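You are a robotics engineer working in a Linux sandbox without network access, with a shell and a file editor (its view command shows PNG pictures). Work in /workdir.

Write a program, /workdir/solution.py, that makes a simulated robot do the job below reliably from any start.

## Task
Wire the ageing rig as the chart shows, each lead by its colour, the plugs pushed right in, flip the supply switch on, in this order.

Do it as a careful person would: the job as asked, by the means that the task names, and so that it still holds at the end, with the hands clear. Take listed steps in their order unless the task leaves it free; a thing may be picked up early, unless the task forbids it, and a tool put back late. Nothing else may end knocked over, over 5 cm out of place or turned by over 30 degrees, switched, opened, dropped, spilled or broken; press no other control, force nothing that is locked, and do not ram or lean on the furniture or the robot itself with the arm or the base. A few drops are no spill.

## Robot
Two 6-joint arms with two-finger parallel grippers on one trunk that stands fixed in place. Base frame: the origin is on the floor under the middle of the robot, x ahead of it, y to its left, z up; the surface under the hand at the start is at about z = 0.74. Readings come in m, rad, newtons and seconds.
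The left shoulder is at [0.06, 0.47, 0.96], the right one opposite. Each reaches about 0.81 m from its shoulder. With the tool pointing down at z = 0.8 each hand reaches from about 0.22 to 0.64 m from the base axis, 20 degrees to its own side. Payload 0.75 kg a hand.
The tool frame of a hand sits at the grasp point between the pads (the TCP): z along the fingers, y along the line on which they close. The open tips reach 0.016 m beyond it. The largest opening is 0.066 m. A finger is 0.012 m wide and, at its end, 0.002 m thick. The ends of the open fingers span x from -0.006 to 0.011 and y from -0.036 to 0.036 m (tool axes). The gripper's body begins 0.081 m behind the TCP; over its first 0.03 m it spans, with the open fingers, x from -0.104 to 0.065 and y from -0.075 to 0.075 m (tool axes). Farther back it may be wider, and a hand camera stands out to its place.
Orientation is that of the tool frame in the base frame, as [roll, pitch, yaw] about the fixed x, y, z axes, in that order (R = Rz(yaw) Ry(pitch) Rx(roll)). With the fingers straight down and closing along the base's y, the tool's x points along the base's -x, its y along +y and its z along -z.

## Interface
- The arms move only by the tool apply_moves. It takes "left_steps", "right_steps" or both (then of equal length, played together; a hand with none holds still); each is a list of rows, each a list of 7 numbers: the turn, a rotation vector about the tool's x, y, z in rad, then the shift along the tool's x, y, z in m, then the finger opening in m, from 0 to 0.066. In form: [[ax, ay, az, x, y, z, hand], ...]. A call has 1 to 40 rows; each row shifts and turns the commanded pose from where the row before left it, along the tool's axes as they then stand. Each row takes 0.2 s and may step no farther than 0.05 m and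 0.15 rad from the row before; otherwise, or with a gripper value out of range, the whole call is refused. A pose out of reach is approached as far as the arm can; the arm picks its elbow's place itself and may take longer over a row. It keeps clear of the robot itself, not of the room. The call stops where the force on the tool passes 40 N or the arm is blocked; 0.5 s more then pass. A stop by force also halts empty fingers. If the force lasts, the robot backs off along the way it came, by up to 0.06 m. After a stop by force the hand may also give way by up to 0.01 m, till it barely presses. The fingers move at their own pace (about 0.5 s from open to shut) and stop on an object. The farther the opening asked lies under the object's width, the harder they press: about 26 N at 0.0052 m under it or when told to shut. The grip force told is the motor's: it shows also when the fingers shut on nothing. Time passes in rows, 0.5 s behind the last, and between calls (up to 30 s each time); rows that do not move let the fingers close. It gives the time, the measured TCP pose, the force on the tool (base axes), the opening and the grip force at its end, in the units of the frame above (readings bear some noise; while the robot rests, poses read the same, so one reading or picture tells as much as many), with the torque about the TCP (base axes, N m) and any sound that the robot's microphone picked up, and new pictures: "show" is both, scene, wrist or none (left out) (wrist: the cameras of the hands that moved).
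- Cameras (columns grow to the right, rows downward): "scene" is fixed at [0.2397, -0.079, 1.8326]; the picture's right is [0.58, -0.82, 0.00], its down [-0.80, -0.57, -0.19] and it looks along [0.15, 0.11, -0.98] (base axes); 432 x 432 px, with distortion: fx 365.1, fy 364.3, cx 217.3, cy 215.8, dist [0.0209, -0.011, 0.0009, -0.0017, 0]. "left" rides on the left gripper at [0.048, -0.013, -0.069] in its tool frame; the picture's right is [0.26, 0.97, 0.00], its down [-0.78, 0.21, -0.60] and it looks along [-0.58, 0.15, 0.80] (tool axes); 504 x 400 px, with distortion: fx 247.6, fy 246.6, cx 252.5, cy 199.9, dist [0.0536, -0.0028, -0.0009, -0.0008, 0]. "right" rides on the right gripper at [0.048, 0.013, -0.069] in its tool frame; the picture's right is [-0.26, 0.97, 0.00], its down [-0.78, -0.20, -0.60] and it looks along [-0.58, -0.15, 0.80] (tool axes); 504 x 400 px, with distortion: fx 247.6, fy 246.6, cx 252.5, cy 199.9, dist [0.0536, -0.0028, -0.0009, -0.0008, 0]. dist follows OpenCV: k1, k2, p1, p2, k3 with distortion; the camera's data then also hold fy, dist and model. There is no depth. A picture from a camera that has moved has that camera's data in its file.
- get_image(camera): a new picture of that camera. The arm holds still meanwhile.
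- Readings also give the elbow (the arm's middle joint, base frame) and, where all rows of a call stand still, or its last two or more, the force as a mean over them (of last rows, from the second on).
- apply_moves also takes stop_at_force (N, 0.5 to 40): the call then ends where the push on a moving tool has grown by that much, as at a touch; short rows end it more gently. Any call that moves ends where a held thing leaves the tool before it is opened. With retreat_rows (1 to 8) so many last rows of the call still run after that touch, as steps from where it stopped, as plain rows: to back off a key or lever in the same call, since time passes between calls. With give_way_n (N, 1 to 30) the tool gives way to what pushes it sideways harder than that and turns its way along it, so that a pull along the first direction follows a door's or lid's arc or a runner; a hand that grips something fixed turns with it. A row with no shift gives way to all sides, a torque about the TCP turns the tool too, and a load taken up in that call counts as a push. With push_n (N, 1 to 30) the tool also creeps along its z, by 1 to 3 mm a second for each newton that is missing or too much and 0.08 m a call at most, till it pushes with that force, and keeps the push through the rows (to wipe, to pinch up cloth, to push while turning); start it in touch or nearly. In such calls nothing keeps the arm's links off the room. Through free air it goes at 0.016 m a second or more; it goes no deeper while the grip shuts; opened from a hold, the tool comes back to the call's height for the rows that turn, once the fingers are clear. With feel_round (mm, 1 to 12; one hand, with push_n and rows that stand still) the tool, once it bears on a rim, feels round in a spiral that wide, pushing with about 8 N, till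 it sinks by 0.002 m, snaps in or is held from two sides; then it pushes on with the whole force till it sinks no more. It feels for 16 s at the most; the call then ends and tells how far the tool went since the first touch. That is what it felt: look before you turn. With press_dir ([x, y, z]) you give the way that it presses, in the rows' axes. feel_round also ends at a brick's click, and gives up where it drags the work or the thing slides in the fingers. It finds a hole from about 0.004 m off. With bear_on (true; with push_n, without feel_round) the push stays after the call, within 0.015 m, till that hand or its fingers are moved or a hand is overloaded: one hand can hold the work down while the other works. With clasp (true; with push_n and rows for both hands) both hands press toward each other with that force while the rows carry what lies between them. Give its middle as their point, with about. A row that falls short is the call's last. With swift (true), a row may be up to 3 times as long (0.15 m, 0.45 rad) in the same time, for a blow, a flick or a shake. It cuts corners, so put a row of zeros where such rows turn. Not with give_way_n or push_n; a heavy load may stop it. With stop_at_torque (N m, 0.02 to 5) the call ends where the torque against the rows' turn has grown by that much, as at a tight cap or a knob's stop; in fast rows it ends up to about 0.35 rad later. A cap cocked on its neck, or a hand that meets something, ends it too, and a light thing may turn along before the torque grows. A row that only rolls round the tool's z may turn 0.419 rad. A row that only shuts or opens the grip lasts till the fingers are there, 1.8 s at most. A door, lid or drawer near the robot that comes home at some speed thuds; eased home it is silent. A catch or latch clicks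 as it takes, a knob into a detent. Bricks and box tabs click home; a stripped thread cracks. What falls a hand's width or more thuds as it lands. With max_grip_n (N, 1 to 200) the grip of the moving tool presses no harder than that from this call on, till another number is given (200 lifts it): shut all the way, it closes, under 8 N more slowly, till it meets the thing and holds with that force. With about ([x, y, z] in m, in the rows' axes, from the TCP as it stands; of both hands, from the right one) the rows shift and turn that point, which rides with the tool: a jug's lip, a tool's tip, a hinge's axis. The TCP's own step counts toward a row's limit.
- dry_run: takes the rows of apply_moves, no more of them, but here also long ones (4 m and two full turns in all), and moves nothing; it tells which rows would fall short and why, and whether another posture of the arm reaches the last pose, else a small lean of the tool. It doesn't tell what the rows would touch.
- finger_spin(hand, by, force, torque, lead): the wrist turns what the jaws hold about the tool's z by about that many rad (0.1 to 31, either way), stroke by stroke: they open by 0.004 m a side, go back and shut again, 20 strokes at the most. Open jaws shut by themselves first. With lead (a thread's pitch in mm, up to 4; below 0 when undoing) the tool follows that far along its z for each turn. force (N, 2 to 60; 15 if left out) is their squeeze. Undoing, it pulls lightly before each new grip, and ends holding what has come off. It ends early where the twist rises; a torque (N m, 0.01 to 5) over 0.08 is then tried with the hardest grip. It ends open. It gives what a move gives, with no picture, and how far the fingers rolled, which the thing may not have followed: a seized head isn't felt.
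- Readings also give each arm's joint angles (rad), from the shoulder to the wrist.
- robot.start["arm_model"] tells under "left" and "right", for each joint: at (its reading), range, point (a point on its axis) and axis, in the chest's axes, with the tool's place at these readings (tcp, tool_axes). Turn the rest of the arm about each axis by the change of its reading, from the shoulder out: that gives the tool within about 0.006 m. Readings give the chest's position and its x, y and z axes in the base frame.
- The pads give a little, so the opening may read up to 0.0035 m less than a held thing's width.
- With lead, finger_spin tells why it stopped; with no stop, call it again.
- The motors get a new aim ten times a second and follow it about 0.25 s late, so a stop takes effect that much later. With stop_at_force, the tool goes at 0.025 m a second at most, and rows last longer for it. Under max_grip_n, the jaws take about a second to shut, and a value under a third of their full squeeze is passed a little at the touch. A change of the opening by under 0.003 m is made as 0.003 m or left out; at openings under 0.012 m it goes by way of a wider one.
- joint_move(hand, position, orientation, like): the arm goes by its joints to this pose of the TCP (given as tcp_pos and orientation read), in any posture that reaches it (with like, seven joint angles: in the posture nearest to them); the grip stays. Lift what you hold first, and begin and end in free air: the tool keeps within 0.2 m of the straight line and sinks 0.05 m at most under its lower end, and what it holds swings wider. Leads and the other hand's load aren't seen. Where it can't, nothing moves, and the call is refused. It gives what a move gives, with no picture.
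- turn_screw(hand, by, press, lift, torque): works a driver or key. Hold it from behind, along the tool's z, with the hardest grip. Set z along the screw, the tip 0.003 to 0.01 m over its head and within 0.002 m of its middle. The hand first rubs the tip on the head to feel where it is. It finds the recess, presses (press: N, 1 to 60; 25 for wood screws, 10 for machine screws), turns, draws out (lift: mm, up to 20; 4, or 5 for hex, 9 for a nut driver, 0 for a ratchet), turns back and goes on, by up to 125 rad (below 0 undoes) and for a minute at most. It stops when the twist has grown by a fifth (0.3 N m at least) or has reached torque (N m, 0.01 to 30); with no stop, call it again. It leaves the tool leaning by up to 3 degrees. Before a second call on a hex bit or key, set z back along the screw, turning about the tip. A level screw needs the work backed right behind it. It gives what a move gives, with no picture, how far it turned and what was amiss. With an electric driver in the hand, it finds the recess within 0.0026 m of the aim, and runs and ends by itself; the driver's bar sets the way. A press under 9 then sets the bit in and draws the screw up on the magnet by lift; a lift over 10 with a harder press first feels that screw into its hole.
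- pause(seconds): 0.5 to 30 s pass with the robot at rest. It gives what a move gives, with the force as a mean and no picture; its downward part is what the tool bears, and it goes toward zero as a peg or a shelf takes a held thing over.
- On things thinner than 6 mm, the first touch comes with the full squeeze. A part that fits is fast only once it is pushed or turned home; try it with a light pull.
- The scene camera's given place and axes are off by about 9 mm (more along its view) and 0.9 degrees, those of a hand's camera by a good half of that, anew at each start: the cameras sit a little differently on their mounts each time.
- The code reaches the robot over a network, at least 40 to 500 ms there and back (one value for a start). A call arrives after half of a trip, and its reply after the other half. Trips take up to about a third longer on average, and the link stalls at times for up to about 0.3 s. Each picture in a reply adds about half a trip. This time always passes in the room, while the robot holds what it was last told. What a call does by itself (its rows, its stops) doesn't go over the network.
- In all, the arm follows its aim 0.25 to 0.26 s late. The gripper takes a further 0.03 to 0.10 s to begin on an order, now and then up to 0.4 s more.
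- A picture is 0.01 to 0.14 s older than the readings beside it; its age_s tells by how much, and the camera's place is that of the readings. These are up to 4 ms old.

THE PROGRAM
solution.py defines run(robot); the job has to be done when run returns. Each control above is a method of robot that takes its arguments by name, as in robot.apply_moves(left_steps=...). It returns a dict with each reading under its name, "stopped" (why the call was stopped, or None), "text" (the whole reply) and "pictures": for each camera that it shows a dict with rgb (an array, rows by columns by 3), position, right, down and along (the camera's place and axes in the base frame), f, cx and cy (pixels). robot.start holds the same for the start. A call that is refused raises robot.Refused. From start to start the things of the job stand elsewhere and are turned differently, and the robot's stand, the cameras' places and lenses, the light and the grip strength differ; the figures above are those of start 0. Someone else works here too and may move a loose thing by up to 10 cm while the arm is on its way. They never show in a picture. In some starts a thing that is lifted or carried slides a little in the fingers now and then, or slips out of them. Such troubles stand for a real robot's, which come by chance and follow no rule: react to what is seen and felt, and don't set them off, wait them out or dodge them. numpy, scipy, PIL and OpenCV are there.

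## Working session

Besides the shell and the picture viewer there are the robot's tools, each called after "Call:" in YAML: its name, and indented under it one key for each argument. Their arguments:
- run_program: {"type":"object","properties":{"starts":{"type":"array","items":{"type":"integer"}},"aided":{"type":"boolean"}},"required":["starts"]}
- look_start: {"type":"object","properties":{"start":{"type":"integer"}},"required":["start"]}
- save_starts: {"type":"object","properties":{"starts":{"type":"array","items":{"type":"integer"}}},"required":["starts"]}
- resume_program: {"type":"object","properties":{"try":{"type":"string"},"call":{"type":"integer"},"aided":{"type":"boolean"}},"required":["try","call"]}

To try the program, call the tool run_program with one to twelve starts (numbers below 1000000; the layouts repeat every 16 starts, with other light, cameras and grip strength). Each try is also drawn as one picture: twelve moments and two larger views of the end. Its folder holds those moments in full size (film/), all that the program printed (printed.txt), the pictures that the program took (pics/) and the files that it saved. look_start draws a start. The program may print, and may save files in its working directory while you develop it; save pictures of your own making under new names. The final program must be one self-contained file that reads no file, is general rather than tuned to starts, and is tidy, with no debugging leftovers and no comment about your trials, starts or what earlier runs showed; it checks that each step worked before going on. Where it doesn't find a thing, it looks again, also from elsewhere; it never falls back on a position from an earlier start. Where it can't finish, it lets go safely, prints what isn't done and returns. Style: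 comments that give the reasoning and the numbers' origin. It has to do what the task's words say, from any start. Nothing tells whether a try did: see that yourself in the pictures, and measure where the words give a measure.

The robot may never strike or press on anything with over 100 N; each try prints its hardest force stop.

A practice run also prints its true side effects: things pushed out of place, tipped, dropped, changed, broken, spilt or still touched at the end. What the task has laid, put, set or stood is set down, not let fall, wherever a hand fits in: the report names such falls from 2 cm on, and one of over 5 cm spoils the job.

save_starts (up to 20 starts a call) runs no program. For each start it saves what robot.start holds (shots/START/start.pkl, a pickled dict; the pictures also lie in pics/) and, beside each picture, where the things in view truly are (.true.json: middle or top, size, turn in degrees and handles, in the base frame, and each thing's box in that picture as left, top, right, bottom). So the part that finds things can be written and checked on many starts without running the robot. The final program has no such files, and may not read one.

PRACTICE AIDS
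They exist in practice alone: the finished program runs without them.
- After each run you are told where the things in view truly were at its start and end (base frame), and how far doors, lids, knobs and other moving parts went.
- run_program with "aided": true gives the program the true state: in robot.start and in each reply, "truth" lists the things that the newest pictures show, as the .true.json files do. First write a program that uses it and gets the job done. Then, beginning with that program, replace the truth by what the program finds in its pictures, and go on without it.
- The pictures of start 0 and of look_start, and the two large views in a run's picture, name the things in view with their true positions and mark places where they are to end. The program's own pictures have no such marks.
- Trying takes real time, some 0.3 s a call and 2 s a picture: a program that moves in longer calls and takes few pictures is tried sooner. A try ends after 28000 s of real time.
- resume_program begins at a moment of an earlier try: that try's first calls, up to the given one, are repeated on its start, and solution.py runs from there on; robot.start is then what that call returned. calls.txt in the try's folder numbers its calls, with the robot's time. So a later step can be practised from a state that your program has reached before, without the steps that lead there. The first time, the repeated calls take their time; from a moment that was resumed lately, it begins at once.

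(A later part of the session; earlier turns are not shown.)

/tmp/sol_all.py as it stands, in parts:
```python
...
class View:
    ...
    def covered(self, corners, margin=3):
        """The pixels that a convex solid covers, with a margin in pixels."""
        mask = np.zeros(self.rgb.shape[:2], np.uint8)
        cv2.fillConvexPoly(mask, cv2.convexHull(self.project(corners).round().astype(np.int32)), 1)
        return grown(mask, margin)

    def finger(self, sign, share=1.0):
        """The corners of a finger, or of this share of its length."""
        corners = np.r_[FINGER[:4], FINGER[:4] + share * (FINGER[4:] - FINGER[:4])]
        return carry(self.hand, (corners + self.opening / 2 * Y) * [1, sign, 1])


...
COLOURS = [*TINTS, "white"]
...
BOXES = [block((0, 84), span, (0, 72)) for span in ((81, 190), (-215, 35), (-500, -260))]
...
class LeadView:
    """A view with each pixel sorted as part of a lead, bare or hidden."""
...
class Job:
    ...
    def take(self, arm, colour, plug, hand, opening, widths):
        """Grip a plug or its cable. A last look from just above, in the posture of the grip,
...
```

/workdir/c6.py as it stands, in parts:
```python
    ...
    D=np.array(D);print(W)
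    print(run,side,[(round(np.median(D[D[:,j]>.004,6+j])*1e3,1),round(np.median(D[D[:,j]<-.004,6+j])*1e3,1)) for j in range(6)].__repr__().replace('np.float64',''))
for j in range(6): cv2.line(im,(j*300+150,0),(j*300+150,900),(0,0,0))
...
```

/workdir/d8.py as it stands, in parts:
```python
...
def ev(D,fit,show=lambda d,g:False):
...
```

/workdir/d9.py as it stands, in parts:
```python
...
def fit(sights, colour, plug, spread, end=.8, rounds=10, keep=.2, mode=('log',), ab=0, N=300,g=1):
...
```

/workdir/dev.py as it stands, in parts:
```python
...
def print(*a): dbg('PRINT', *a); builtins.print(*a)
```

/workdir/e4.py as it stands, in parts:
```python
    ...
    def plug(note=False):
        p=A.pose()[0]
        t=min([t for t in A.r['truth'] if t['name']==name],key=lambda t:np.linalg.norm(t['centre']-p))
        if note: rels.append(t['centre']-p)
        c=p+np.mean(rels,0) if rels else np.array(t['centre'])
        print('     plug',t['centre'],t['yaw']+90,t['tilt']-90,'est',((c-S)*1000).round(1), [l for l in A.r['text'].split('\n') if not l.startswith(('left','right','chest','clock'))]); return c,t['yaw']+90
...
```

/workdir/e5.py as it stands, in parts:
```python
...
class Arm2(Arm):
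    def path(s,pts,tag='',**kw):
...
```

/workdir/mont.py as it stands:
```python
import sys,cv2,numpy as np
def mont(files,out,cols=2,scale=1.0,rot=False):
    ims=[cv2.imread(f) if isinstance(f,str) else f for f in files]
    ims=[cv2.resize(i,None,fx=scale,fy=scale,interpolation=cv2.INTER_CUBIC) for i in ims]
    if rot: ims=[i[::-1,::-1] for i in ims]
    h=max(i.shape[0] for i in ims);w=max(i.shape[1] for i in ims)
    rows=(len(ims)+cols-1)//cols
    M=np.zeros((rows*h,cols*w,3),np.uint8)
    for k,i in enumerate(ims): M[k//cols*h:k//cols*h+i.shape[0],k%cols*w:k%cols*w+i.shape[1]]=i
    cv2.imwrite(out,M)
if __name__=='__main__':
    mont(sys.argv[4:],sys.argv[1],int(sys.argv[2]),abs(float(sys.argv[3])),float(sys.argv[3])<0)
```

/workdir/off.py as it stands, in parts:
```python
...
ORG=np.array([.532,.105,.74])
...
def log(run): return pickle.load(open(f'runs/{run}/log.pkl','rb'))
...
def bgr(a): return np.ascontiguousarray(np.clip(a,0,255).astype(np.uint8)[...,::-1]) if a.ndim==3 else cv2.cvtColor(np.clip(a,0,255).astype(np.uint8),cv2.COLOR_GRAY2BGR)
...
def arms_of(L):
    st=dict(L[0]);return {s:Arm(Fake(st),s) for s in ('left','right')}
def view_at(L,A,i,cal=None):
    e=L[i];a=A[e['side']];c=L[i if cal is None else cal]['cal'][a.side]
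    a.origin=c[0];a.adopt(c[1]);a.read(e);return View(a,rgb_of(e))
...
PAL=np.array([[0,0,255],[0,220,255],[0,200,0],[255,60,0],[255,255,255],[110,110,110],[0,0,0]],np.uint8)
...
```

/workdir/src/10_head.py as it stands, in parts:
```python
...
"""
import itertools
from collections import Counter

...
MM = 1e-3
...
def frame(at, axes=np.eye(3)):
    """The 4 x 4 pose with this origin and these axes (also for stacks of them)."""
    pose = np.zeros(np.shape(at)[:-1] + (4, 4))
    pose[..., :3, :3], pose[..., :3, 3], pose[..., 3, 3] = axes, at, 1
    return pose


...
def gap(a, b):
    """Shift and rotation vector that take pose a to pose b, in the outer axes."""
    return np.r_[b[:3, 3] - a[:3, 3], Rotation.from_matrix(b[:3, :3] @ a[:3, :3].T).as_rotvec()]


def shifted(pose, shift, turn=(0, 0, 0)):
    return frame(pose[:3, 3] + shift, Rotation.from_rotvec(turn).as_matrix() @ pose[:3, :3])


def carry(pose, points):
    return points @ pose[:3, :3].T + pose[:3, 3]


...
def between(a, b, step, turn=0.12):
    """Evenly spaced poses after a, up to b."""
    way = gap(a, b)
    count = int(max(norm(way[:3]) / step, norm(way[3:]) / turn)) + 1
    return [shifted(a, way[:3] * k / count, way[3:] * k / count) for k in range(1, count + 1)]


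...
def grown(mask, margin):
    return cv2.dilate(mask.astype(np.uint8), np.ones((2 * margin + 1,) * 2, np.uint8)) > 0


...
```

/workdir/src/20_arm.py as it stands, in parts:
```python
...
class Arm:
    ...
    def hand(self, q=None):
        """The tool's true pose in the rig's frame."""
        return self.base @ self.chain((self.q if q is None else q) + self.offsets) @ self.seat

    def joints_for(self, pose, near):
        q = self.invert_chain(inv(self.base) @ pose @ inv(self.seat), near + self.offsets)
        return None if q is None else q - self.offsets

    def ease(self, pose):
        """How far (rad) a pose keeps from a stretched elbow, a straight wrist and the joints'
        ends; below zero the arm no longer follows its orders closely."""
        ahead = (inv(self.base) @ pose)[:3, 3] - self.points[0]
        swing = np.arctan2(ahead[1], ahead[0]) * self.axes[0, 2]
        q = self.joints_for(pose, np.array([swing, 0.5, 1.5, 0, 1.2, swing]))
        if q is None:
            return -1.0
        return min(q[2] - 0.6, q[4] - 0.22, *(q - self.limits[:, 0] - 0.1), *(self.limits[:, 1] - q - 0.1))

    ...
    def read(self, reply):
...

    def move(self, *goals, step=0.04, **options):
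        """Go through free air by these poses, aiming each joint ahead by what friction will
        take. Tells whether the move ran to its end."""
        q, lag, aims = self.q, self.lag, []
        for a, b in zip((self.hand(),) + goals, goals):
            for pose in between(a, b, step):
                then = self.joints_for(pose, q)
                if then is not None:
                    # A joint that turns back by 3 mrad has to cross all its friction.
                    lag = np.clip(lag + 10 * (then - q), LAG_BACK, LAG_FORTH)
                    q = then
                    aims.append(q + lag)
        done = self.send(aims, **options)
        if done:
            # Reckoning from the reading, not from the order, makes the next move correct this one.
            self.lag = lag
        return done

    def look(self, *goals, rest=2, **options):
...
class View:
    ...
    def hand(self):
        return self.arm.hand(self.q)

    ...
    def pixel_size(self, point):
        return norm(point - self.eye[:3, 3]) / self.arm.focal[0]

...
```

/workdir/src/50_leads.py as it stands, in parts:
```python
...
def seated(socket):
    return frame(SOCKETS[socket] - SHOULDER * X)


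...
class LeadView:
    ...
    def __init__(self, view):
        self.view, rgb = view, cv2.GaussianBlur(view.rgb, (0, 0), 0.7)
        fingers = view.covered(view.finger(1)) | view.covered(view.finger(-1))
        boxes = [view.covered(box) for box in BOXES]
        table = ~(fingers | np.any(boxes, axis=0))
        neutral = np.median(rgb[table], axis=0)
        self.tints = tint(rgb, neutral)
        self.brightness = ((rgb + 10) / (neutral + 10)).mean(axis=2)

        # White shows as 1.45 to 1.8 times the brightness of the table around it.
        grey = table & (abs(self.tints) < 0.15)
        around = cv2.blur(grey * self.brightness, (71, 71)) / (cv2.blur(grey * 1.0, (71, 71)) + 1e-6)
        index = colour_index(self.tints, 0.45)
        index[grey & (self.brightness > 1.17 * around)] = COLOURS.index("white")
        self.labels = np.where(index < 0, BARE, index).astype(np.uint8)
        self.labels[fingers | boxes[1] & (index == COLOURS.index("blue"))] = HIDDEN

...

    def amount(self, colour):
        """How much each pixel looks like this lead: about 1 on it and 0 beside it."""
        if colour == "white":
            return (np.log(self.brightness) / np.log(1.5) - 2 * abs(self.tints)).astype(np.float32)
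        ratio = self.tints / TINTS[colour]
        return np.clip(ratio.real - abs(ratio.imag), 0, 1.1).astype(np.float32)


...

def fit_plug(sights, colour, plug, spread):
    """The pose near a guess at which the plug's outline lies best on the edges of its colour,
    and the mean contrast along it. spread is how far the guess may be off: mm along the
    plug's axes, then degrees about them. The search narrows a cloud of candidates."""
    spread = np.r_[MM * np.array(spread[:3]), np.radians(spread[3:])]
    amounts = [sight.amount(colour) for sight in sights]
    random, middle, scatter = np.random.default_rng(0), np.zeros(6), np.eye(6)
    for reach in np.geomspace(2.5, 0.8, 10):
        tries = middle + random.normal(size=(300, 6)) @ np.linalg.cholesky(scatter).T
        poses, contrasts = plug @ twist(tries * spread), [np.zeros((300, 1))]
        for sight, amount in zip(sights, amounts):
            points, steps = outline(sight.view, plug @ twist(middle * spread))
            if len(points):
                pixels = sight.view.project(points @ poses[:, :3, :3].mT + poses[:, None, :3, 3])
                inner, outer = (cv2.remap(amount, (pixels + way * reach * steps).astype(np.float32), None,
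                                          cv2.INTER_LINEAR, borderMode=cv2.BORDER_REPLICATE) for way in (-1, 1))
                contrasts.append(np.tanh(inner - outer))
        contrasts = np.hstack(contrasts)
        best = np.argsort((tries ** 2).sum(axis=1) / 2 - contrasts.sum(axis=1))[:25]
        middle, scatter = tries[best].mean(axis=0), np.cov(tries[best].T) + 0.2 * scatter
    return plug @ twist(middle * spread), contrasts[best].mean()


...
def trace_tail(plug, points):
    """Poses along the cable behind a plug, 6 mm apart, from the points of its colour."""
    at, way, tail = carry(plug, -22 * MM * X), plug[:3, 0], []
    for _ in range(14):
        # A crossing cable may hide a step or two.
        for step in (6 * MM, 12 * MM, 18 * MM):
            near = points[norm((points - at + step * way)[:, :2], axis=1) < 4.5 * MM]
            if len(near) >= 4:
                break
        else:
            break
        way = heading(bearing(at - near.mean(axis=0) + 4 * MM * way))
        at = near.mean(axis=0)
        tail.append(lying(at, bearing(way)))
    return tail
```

```bash
cd /workdir && cat > d10.py <<'E'
from off import *
import os
for run in sorted(os.listdir('runs')):
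    if run[:3] in('008','009','006'):
        try:L=log(run)
        except Exception: continue
        try:print(run,[np.median([e[s+'_gripper_force'] for e in L if .0095<e[s+'_gripper_width']<.0125] or [0]) for s in('left','right')],end='; ')
        except Exception as x: pass
E
python3 d10.py | sed 's/np.float64//g'; cat > d11.py <<'E'
from d9 import *
A=pickle.load(open('hold9.pkl','rb'))
def t(w,sp=(1.5,.4,2,0,8,1),**k):
    D=[d for d in A if (d['col']=='white')==w];print(sp,k)
    R=ev(D,lambda S,c,p:fit([S],c,p,sp,**k))
    print('   ',[(d['name'],r[6],round(r[4]),round(r[7],1)) for d,r in zip(D,R.tolist()) if abs(r[6])>5 or abs(r[4])>5])
m=('lin',1,4)
t(1,mode=m,ab=1);t(1,mode=m,ab=1,end=.6,rounds=14,keep=.4);t(0,end=.6,rounds=14,keep=.4);t(1,mode=('lin',0,4),ab=1,end=.6,rounds=14,keep=.4);t(1,mode=('lin',1,6),ab=1,end=.6,rounds=14,keep=.4)
E
echo; python3 d11.py
```

```text
006_start1 [(27.95), (28.0)]; 006_start11 [(30.0), (30.0)]; 006_start13 [(0.0), (0.0)]; 006_start4 [(0.0), (0.0)]; 006_start6 [(0.0), (0.0)]; 006_start9 [(33.1), (33.0)]; 008_start1 [(28.0), (27.9)]; 008_start2 [(29.1), (29.0)]; 008_start3 [(27.9), (28.0)]; 008_start5 [(33.0), (33.0)]; 008_start6 [(33.0), (32.95)]; 008_start8 [(33.0), (33.0)]; 009_start1 [(28.0), (28.0)]; 009_start12 [(30.0), (30.0)]; 009_start14 [(33.1), (32.9)]; 009_start2 [(29.1), (29.0)]; 009_start4 [(33.1), (33.0)]; 009_start5 [(33.0), (33.0)]; 009_start7 [(32.1), (32.0)]; 009_start8 [(33.0), (33.0)]; 
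(1.5, 0.4, 2, 0, 8, 1) {'mode': ('lin', 1, 4), 'ab': 1}
med [ 0.78  0.07  0.26 -2.19  0.65  0.    0.91 -0.29] mad [0.79 0.33 0.47 2.34 0.06 0.   0.74 0.66] sd [0.89 0.32 0.49 2.12 0.07 4.21 0.6  1.26]
    [('2:321 IN', -6.0, 0, 0.2), ('5:315 IN', -17.0, 0, 0.6)]
(1.5, 0.4, 2, 0, 8, 1) {'mode': ('lin', 1, 4), 'ab': 1, 'end': 0.6, 'rounds': 14, 'keep': 0.4}
med [ 0.45  0.2   0.43 -2.08  0.63  0.    1.26 -0.21] mad [0.66 0.31 0.52 1.39 0.07 0.   0.45 0.59] sd [0.74 0.3  0.45 1.36 0.07 4.21 0.55 1.17]
    [('2:321 IN', -6.0, -1, 0.9), ('5:315 IN', -17.0, -1, 1.2)]
(1.5, 0.4, 2, 0, 8, 1) {'end': 0.6, 'rounds': 14, 'keep': 0.4}
med [ 0.52  0.3   0.73 -0.61  0.56  0.    0.84 -0.09] mad [0.62 0.41 0.37 1.59 0.06 1.48 0.9  0.51] sd [ 0.61  0.41  0.47  1.48  0.05  2.89  0.76 30.73]
    [('4:397 D', -14.0, 3, -1.0), ('5:200 1', -8.0, 1, 0.3), ('12:116 2', -16.0, 4, -0.5), ('14:89 2', 0.0, 5, -1.0)]
(1.5, 0.4, 2, 0, 8, 1) {'mode': ('lin', 0, 4), 'ab': 1, 'end': 0.6, 'rounds': 14, 'keep': 0.4}
med [ 0.37  0.19  0.51 -1.36  0.6   0.    0.89 -0.06] mad [1.01 0.26 0.53 2.06 0.07 0.   0.86 0.57] sd [0.92 0.28 0.59 4.24 0.07 4.21 1.19 1.07]
    [('2:321 IN', -6.0, -1, 1.1), ('5:315 IN', -17.0, 14, -2.8)]
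(1.5, 0.4, 2, 0, 8, 1) {'mode': ('lin', 1, 6), 'ab': 1, 'end': 0.6, 'rounds': 14, 'keep': 0.4}
med [ 0.44  0.2   0.34 -2.38  0.72  0.    1.26 -0.23] mad [0.68 0.3  0.48 1.27 0.08 0.   0.48 0.49] sd [0.76 0.31 0.49 1.42 0.07 4.21 0.54 1.15]
    [('2:321 IN', -6.0, 0, 0.5), ('5:315 IN', -17.0, 0, 0.6)]
```

```bash
cd /workdir && cat > d12.py <<'E'
from off import *
def white(S,v):
    fingers = v.covered(v.finger(1)) | v.covered(v.finger(-1))
    boxes = [v.covered(box) for box in BOXES]
    table = ~(fingers | np.any(boxes, axis=0))
    b=S.brightness.astype(np.float32)
    o=cv2.morphologyEx(b,cv2.MORPH_OPEN,cv2.getStructuringElement(cv2.MORPH_ELLIPSE,(13,13)))
    return table&(abs(S.tints)<.15)&(b>1.15*o)
ims=[]
for run,I in (('009_start7',(361,363,407)),('009_start8',(343,368)),('009_start14',(348,)),('009_start12',(350,)),('009_start5',(305,))):
    L=log(run);A=arms_of(L)
    for i in I:
        v=view_at(L,A,i);S=LeadView(v);lab=PAL[S.labels];w=white(S,v);lab[w&(S.labels!=4)]=(255,0,255)
        ims+=[bgr(v.rgb[::-1,::-1])[130:],lab[::-1,::-1][130:].copy()]
mont(ims,'v/a.png',4,.9)
E
python3 d12.py
```

```text
(no output)
```

View /workdir/v/a.png

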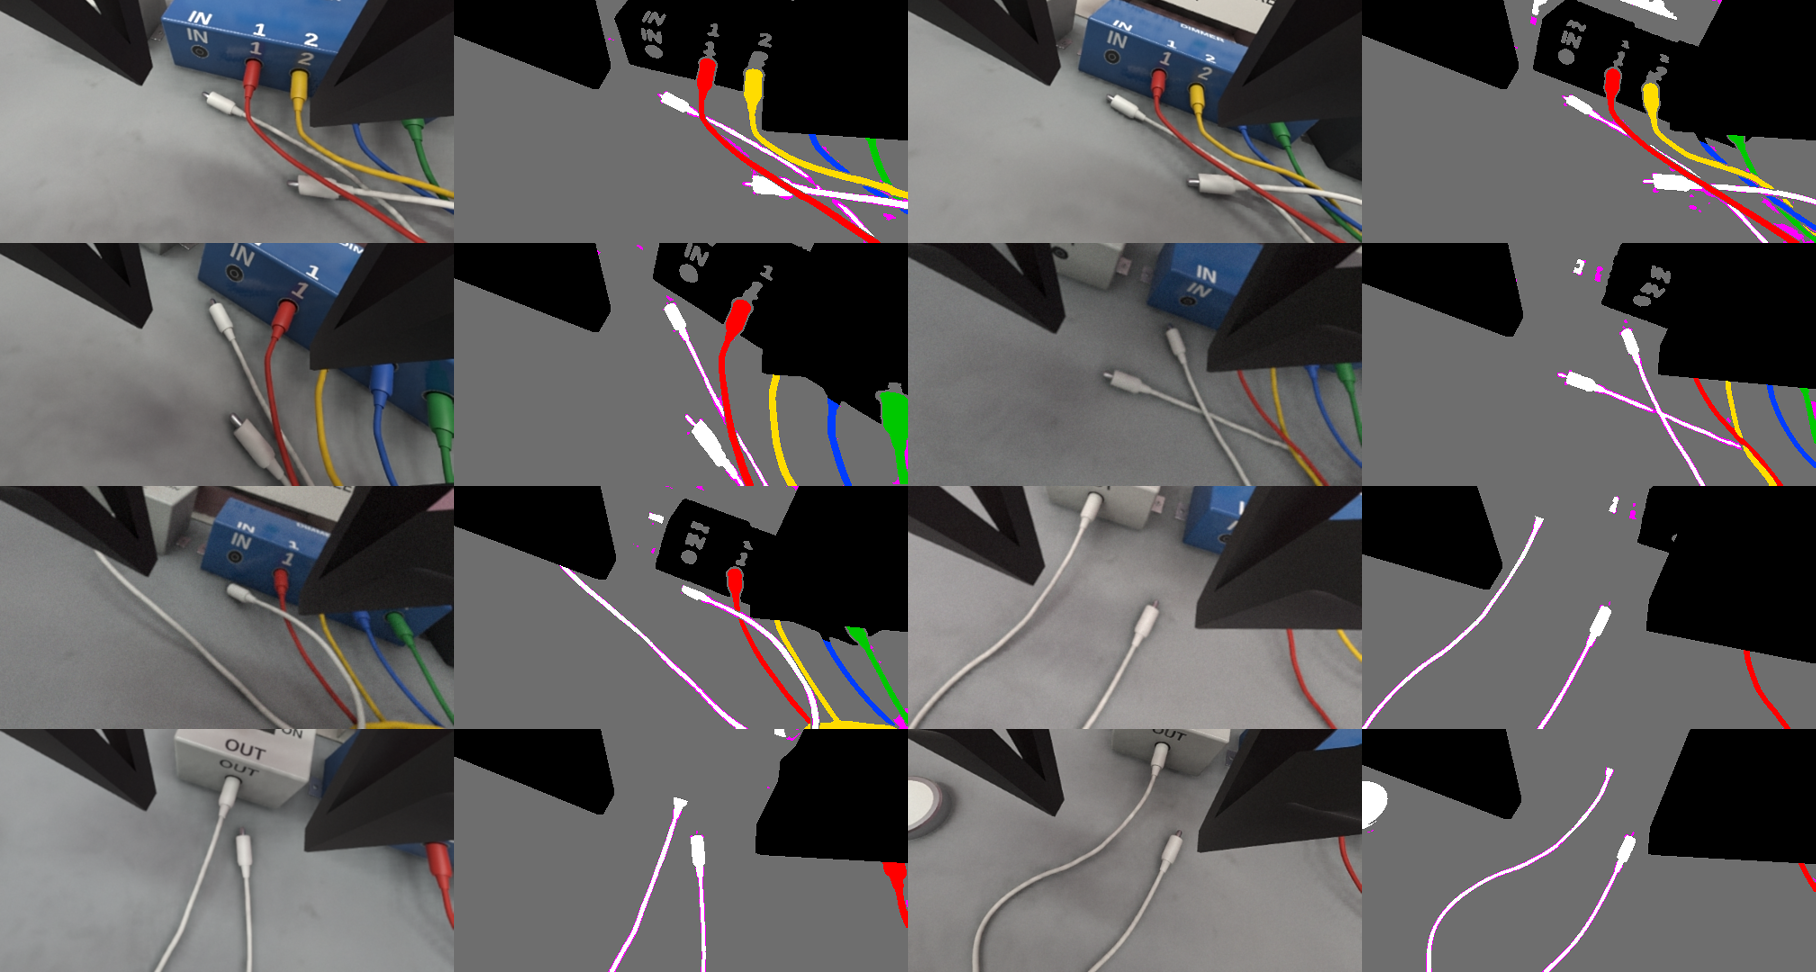

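```bash
cd /workdir && cp -r src src_009 && python3 - <<'E'
def sub(f,*pairs):
    s=open('src/'+f).read()
    for a,b in zip(pairs[::2],pairs[1::2]):
        assert s.count(a)==1,(f,a,s.count(a))
        s=s.replace(a,b)
    open('src/'+f,'w').write(s)
sub('10_head.py',"import itertools\n","import functools\nimport itertools\n")
sub('20_arm.py','''    def ease(self, pose):
        """How far (rad) a pose keeps from a stretched elbow, a straight wrist and the joints'
        ends; below zero the arm no longer follows its orders closely."""
        ahead = (inv(self.base) @ pose)[:3, 3] - self.points[0]
        swing = np.arctan2(ahead[1], ahead[0]) * self.axes[0, 2]
        q = self.joints_for(pose, np.array([swing, 0.5, 1.5, 0, 1.2, swing]))
''','''    def usual_joints(self, pose):
        """The joint angles of a pose with the elbow up and the wrist bent down, or None."""
        ahead = (inv(self.base) @ pose)[:3, 3] - self.points[0]
        swing = np.arctan2(ahead[1], ahead[0]) * self.axes[0, 2]
        q = self.joints_for(pose, np.array([swing, 0.5, 1.5, 0, 1.2, swing]))
        return None if q is None else (q + np.pi) % (2 * np.pi) - np.pi

    def ease(self, pose):
        """How far (rad) a pose keeps from a stretched elbow, a straight wrist and the joints'
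        ends; below zero the arm no longer follows its orders closely."""
        q = self.usual_joints(pose)
''','''    def move(self, *goals, step=0.04, **options):
        """Go through free air by these poses, aiming each joint ahead by what friction will
        take. Tells whether the move ran to its end."""
''','''    def path(self, a, b, step):
        """Poses on the straight line. A wide turn goes the way round that the last joint allows."""
        first, last = self.usual_joints(a), self.usual_joints(b)
        if first is None or last is None or abs(last - first)[5] < 2:
            return between(a, b, step)
        middle = frame((a + b)[:3, 3] / 2, self.hand((first + last) / 2)[:3, :3])
        return between(a, middle, step) + between(middle, b, step)

    def move(self, *goals, step=0.04, **options):
        """Go through free air by these poses, aiming each joint ahead by what friction will
        take. Tells whether the hand got there, but for the usual sag."""
''',"for pose in between(a, b, step):\n                then","for pose in self.path(a, b, step):\n                then",
'''            self.lag = lag
        return done
''','''            self.lag = lag
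        return done and norm(gap(self.hand(), goals[-1])[:3]) < 0.02
''')
sub('50_leads.py','''        index[grey & (self.brightness > 1.17 * around)] = COLOURS.index("white")''',
'''        index[grown(grey & (self.brightness > 1.17 * around), 1) & (index < 0)] = COLOURS.index("white")''',
"        # White shows as 1.45 to 1.8 times the brightness of the table around it.\n",
"        # White shows as 1.45 to 1.8 times the brightness of the table around it, but for a shaded rim.\n",
'''    def amount(self, colour):
        """How much each pixel looks like this lead: about 1 on it and 0 beside it."""
        if colour == "white":
            return (np.log(self.brightness) / np.log(1.5) - 2 * abs(self.tints)).astype(np.float32)
''','''    def amount(self, colour):
        """How much each pixel looks like this lead: about 1 more on it than beside it."""
        if colour == "white":
            return (2 * self.brightness * np.clip(1 - abs(self.tints), 0, 1)).astype(np.float32)
''','''def fit_plug(sights, colour, plug, spread):''','''def fit_plug(sights, colour, plug, spread, in_hand=False):''',
'''    for reach in np.geomspace(2.5, 0.8, 10):''','''    finest = max(0.6, 1.2 * sights[0].view.pixel_size(plug[:3, 3]) / MM)
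    for reach in np.geomspace(2.5, finest, 14):''',
'''                contrasts.append(np.tanh(inner - outer))''',
'''                # In the fingers' shade white is barely lighter or darker than the table behind it.
                contrasts.append(np.tanh(2.5 * abs(inner - outer) if in_hand and colour == "white" else inner - outer))''',
"+ 0.2 * scatter","+ 0.4 * scatter","for _ in range(14):\n        # A crossing","for _ in range(18):\n        # A crossing")
E
cat > d13.py <<'E'
from d4 import *
CH=dict(zip('OUT IN 1 2 3 4 A B C D'.split(),'white white red yellow blue green yellow red green blue'.split()))
S={};K={};E={}
for run in sys.argv[1:]:
    L=log(run);A=arms_of(L)
    for l in open(f'runs/{run}/out.txt'):
        w=l.split()
        if len(w)<3 or not w[0].isdigit(): continue
        i=int(w[0])
        if w[2]=='connect': so=w[3];plug=L[i]['around']['plug']
        tr=lambda p:min((t['centre']-ORG for t in L[i]['truth'] if t['name'].endswith('plug')),key=lambda c:norm(c-p[:3,3]),default=np.ones(3))
        if w[2]=='standing':
            so=w[3];s=LeadView(view_at(L,A,i));T=tr(seated(so))-seated(so)[:3,3]
            p,k=max([fit_plug([s],CH[so],shifted(seated(so),-o*X),(2,1,0,0,0,2)) for o in (0,.006)],key=lambda f:f[1])
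            r=[(seated(so)-p)[0,3]*1e3,k]
            if norm(T[1:])>.005 or T[0]<-.0035: print(run,i,so,(T*1e3).round(),np.round(r,2))
            else:S.setdefault(so,[]).append(r)
        if w[2]=='take' and i<400:
            p,k=fit_plug([LeadView(view_at(L,A,i))],CH[so],plug,(1.5,1.5,0,0,0,2));K.setdefault(CH[so],[]).append([*(-carry(inv(p),tr(p))[:2]*1e3-[2,0]),k])
for k,r in S.items(): print(k,np.mean(r,0).round(2),np.min(r,0).round(2),np.max(r,0).round(2))
for k,r in K.items(): print(k,np.median(r,0).round(2),np.percentile(r,10,0).round(2),np.percentile(r,90,0).round(2))
E
python3 d13.py 009_start{1,2,4,5,7,8,12,14}
```

```text
009_start1 222 A [-12.  -3. -29.] [10.6   0.16]
009_start2 334 IN [-8.  0. -2.] [4.7  0.63]
009_start4 413 D [-6.  1. -1.] [2.05 0.5 ]
009_start4 463 IN [-7.  1. -1.] [3.3  0.65]
009_start4 480 D [-6.  1. -1.] [2.14 0.48]
009_start5 216 1 [-6. -1. -1.] [3.07 0.59]
009_start5 331 IN [-17.  -5. -29.] [13.21  0.1 ]
009_start8 341 IN [-24.  -5. -29.] [8.7  0.09]
009_start12 132 2 [-31.  -7. -27.] [-1.66  0.02]
009_start12 441 2 [-5. -1. -1.] [3.64 0.49]
009_start14 374 IN [-5.  0. -1.] [1.22 0.6 ]
009_start14 380 4 [-5. -1.  0.] [2.33 0.52]
009_start14 383 2 [-6. -2.  0.] [1.2 0.5]
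009_start14 385 IN [-5.  0. -1.] [0.98 0.59]
2 [-1.75  0.53] [-2.26  0.5 ] [-1.4   0.54]
3 [-1.61  0.37] [-2.19  0.33] [-0.95  0.4 ]
C [-1.73  0.47] [-2.13  0.43] [-1.2  0.5]
B [-1.73  0.48] [-2.01  0.45] [-1.52  0.52]
4 [-1.73  0.58] [-2.31  0.54] [-0.89  0.61]
1 [-1.58  0.57] [-2.16  0.54] [-1.08  0.61]
A [-1.86  0.44] [-2.24  0.42] [-1.43  0.47]
D [-1.93  0.47] [-2.33  0.44] [-1.58  0.5 ]
OUT [-0.69  0.57] [-1.23  0.51] [-0.08  0.64]
IN [-0.6   0.64] [-1.08  0.61] [-0.25  0.68]
yellow [ 0.35 -0.01  0.49] [-0.53 -1.59  0.42] [1.01 1.18 0.53]
blue [0.56 0.26 0.54] [ 0.05 -1.13  0.48] [1.27 0.85 0.57]
green [ 0.71 -0.03  0.55] [-0.03 -0.61  0.49] [1.36 1.34 0.57]
red [ 0.57 -0.73  0.58] [-0.1  -1.41  0.49] [ 1.09 -0.11  0.6 ]
white [1.16 0.19 0.5 ] [-1.23 -2.19  0.38] [1.74 1.37 0.56]
```

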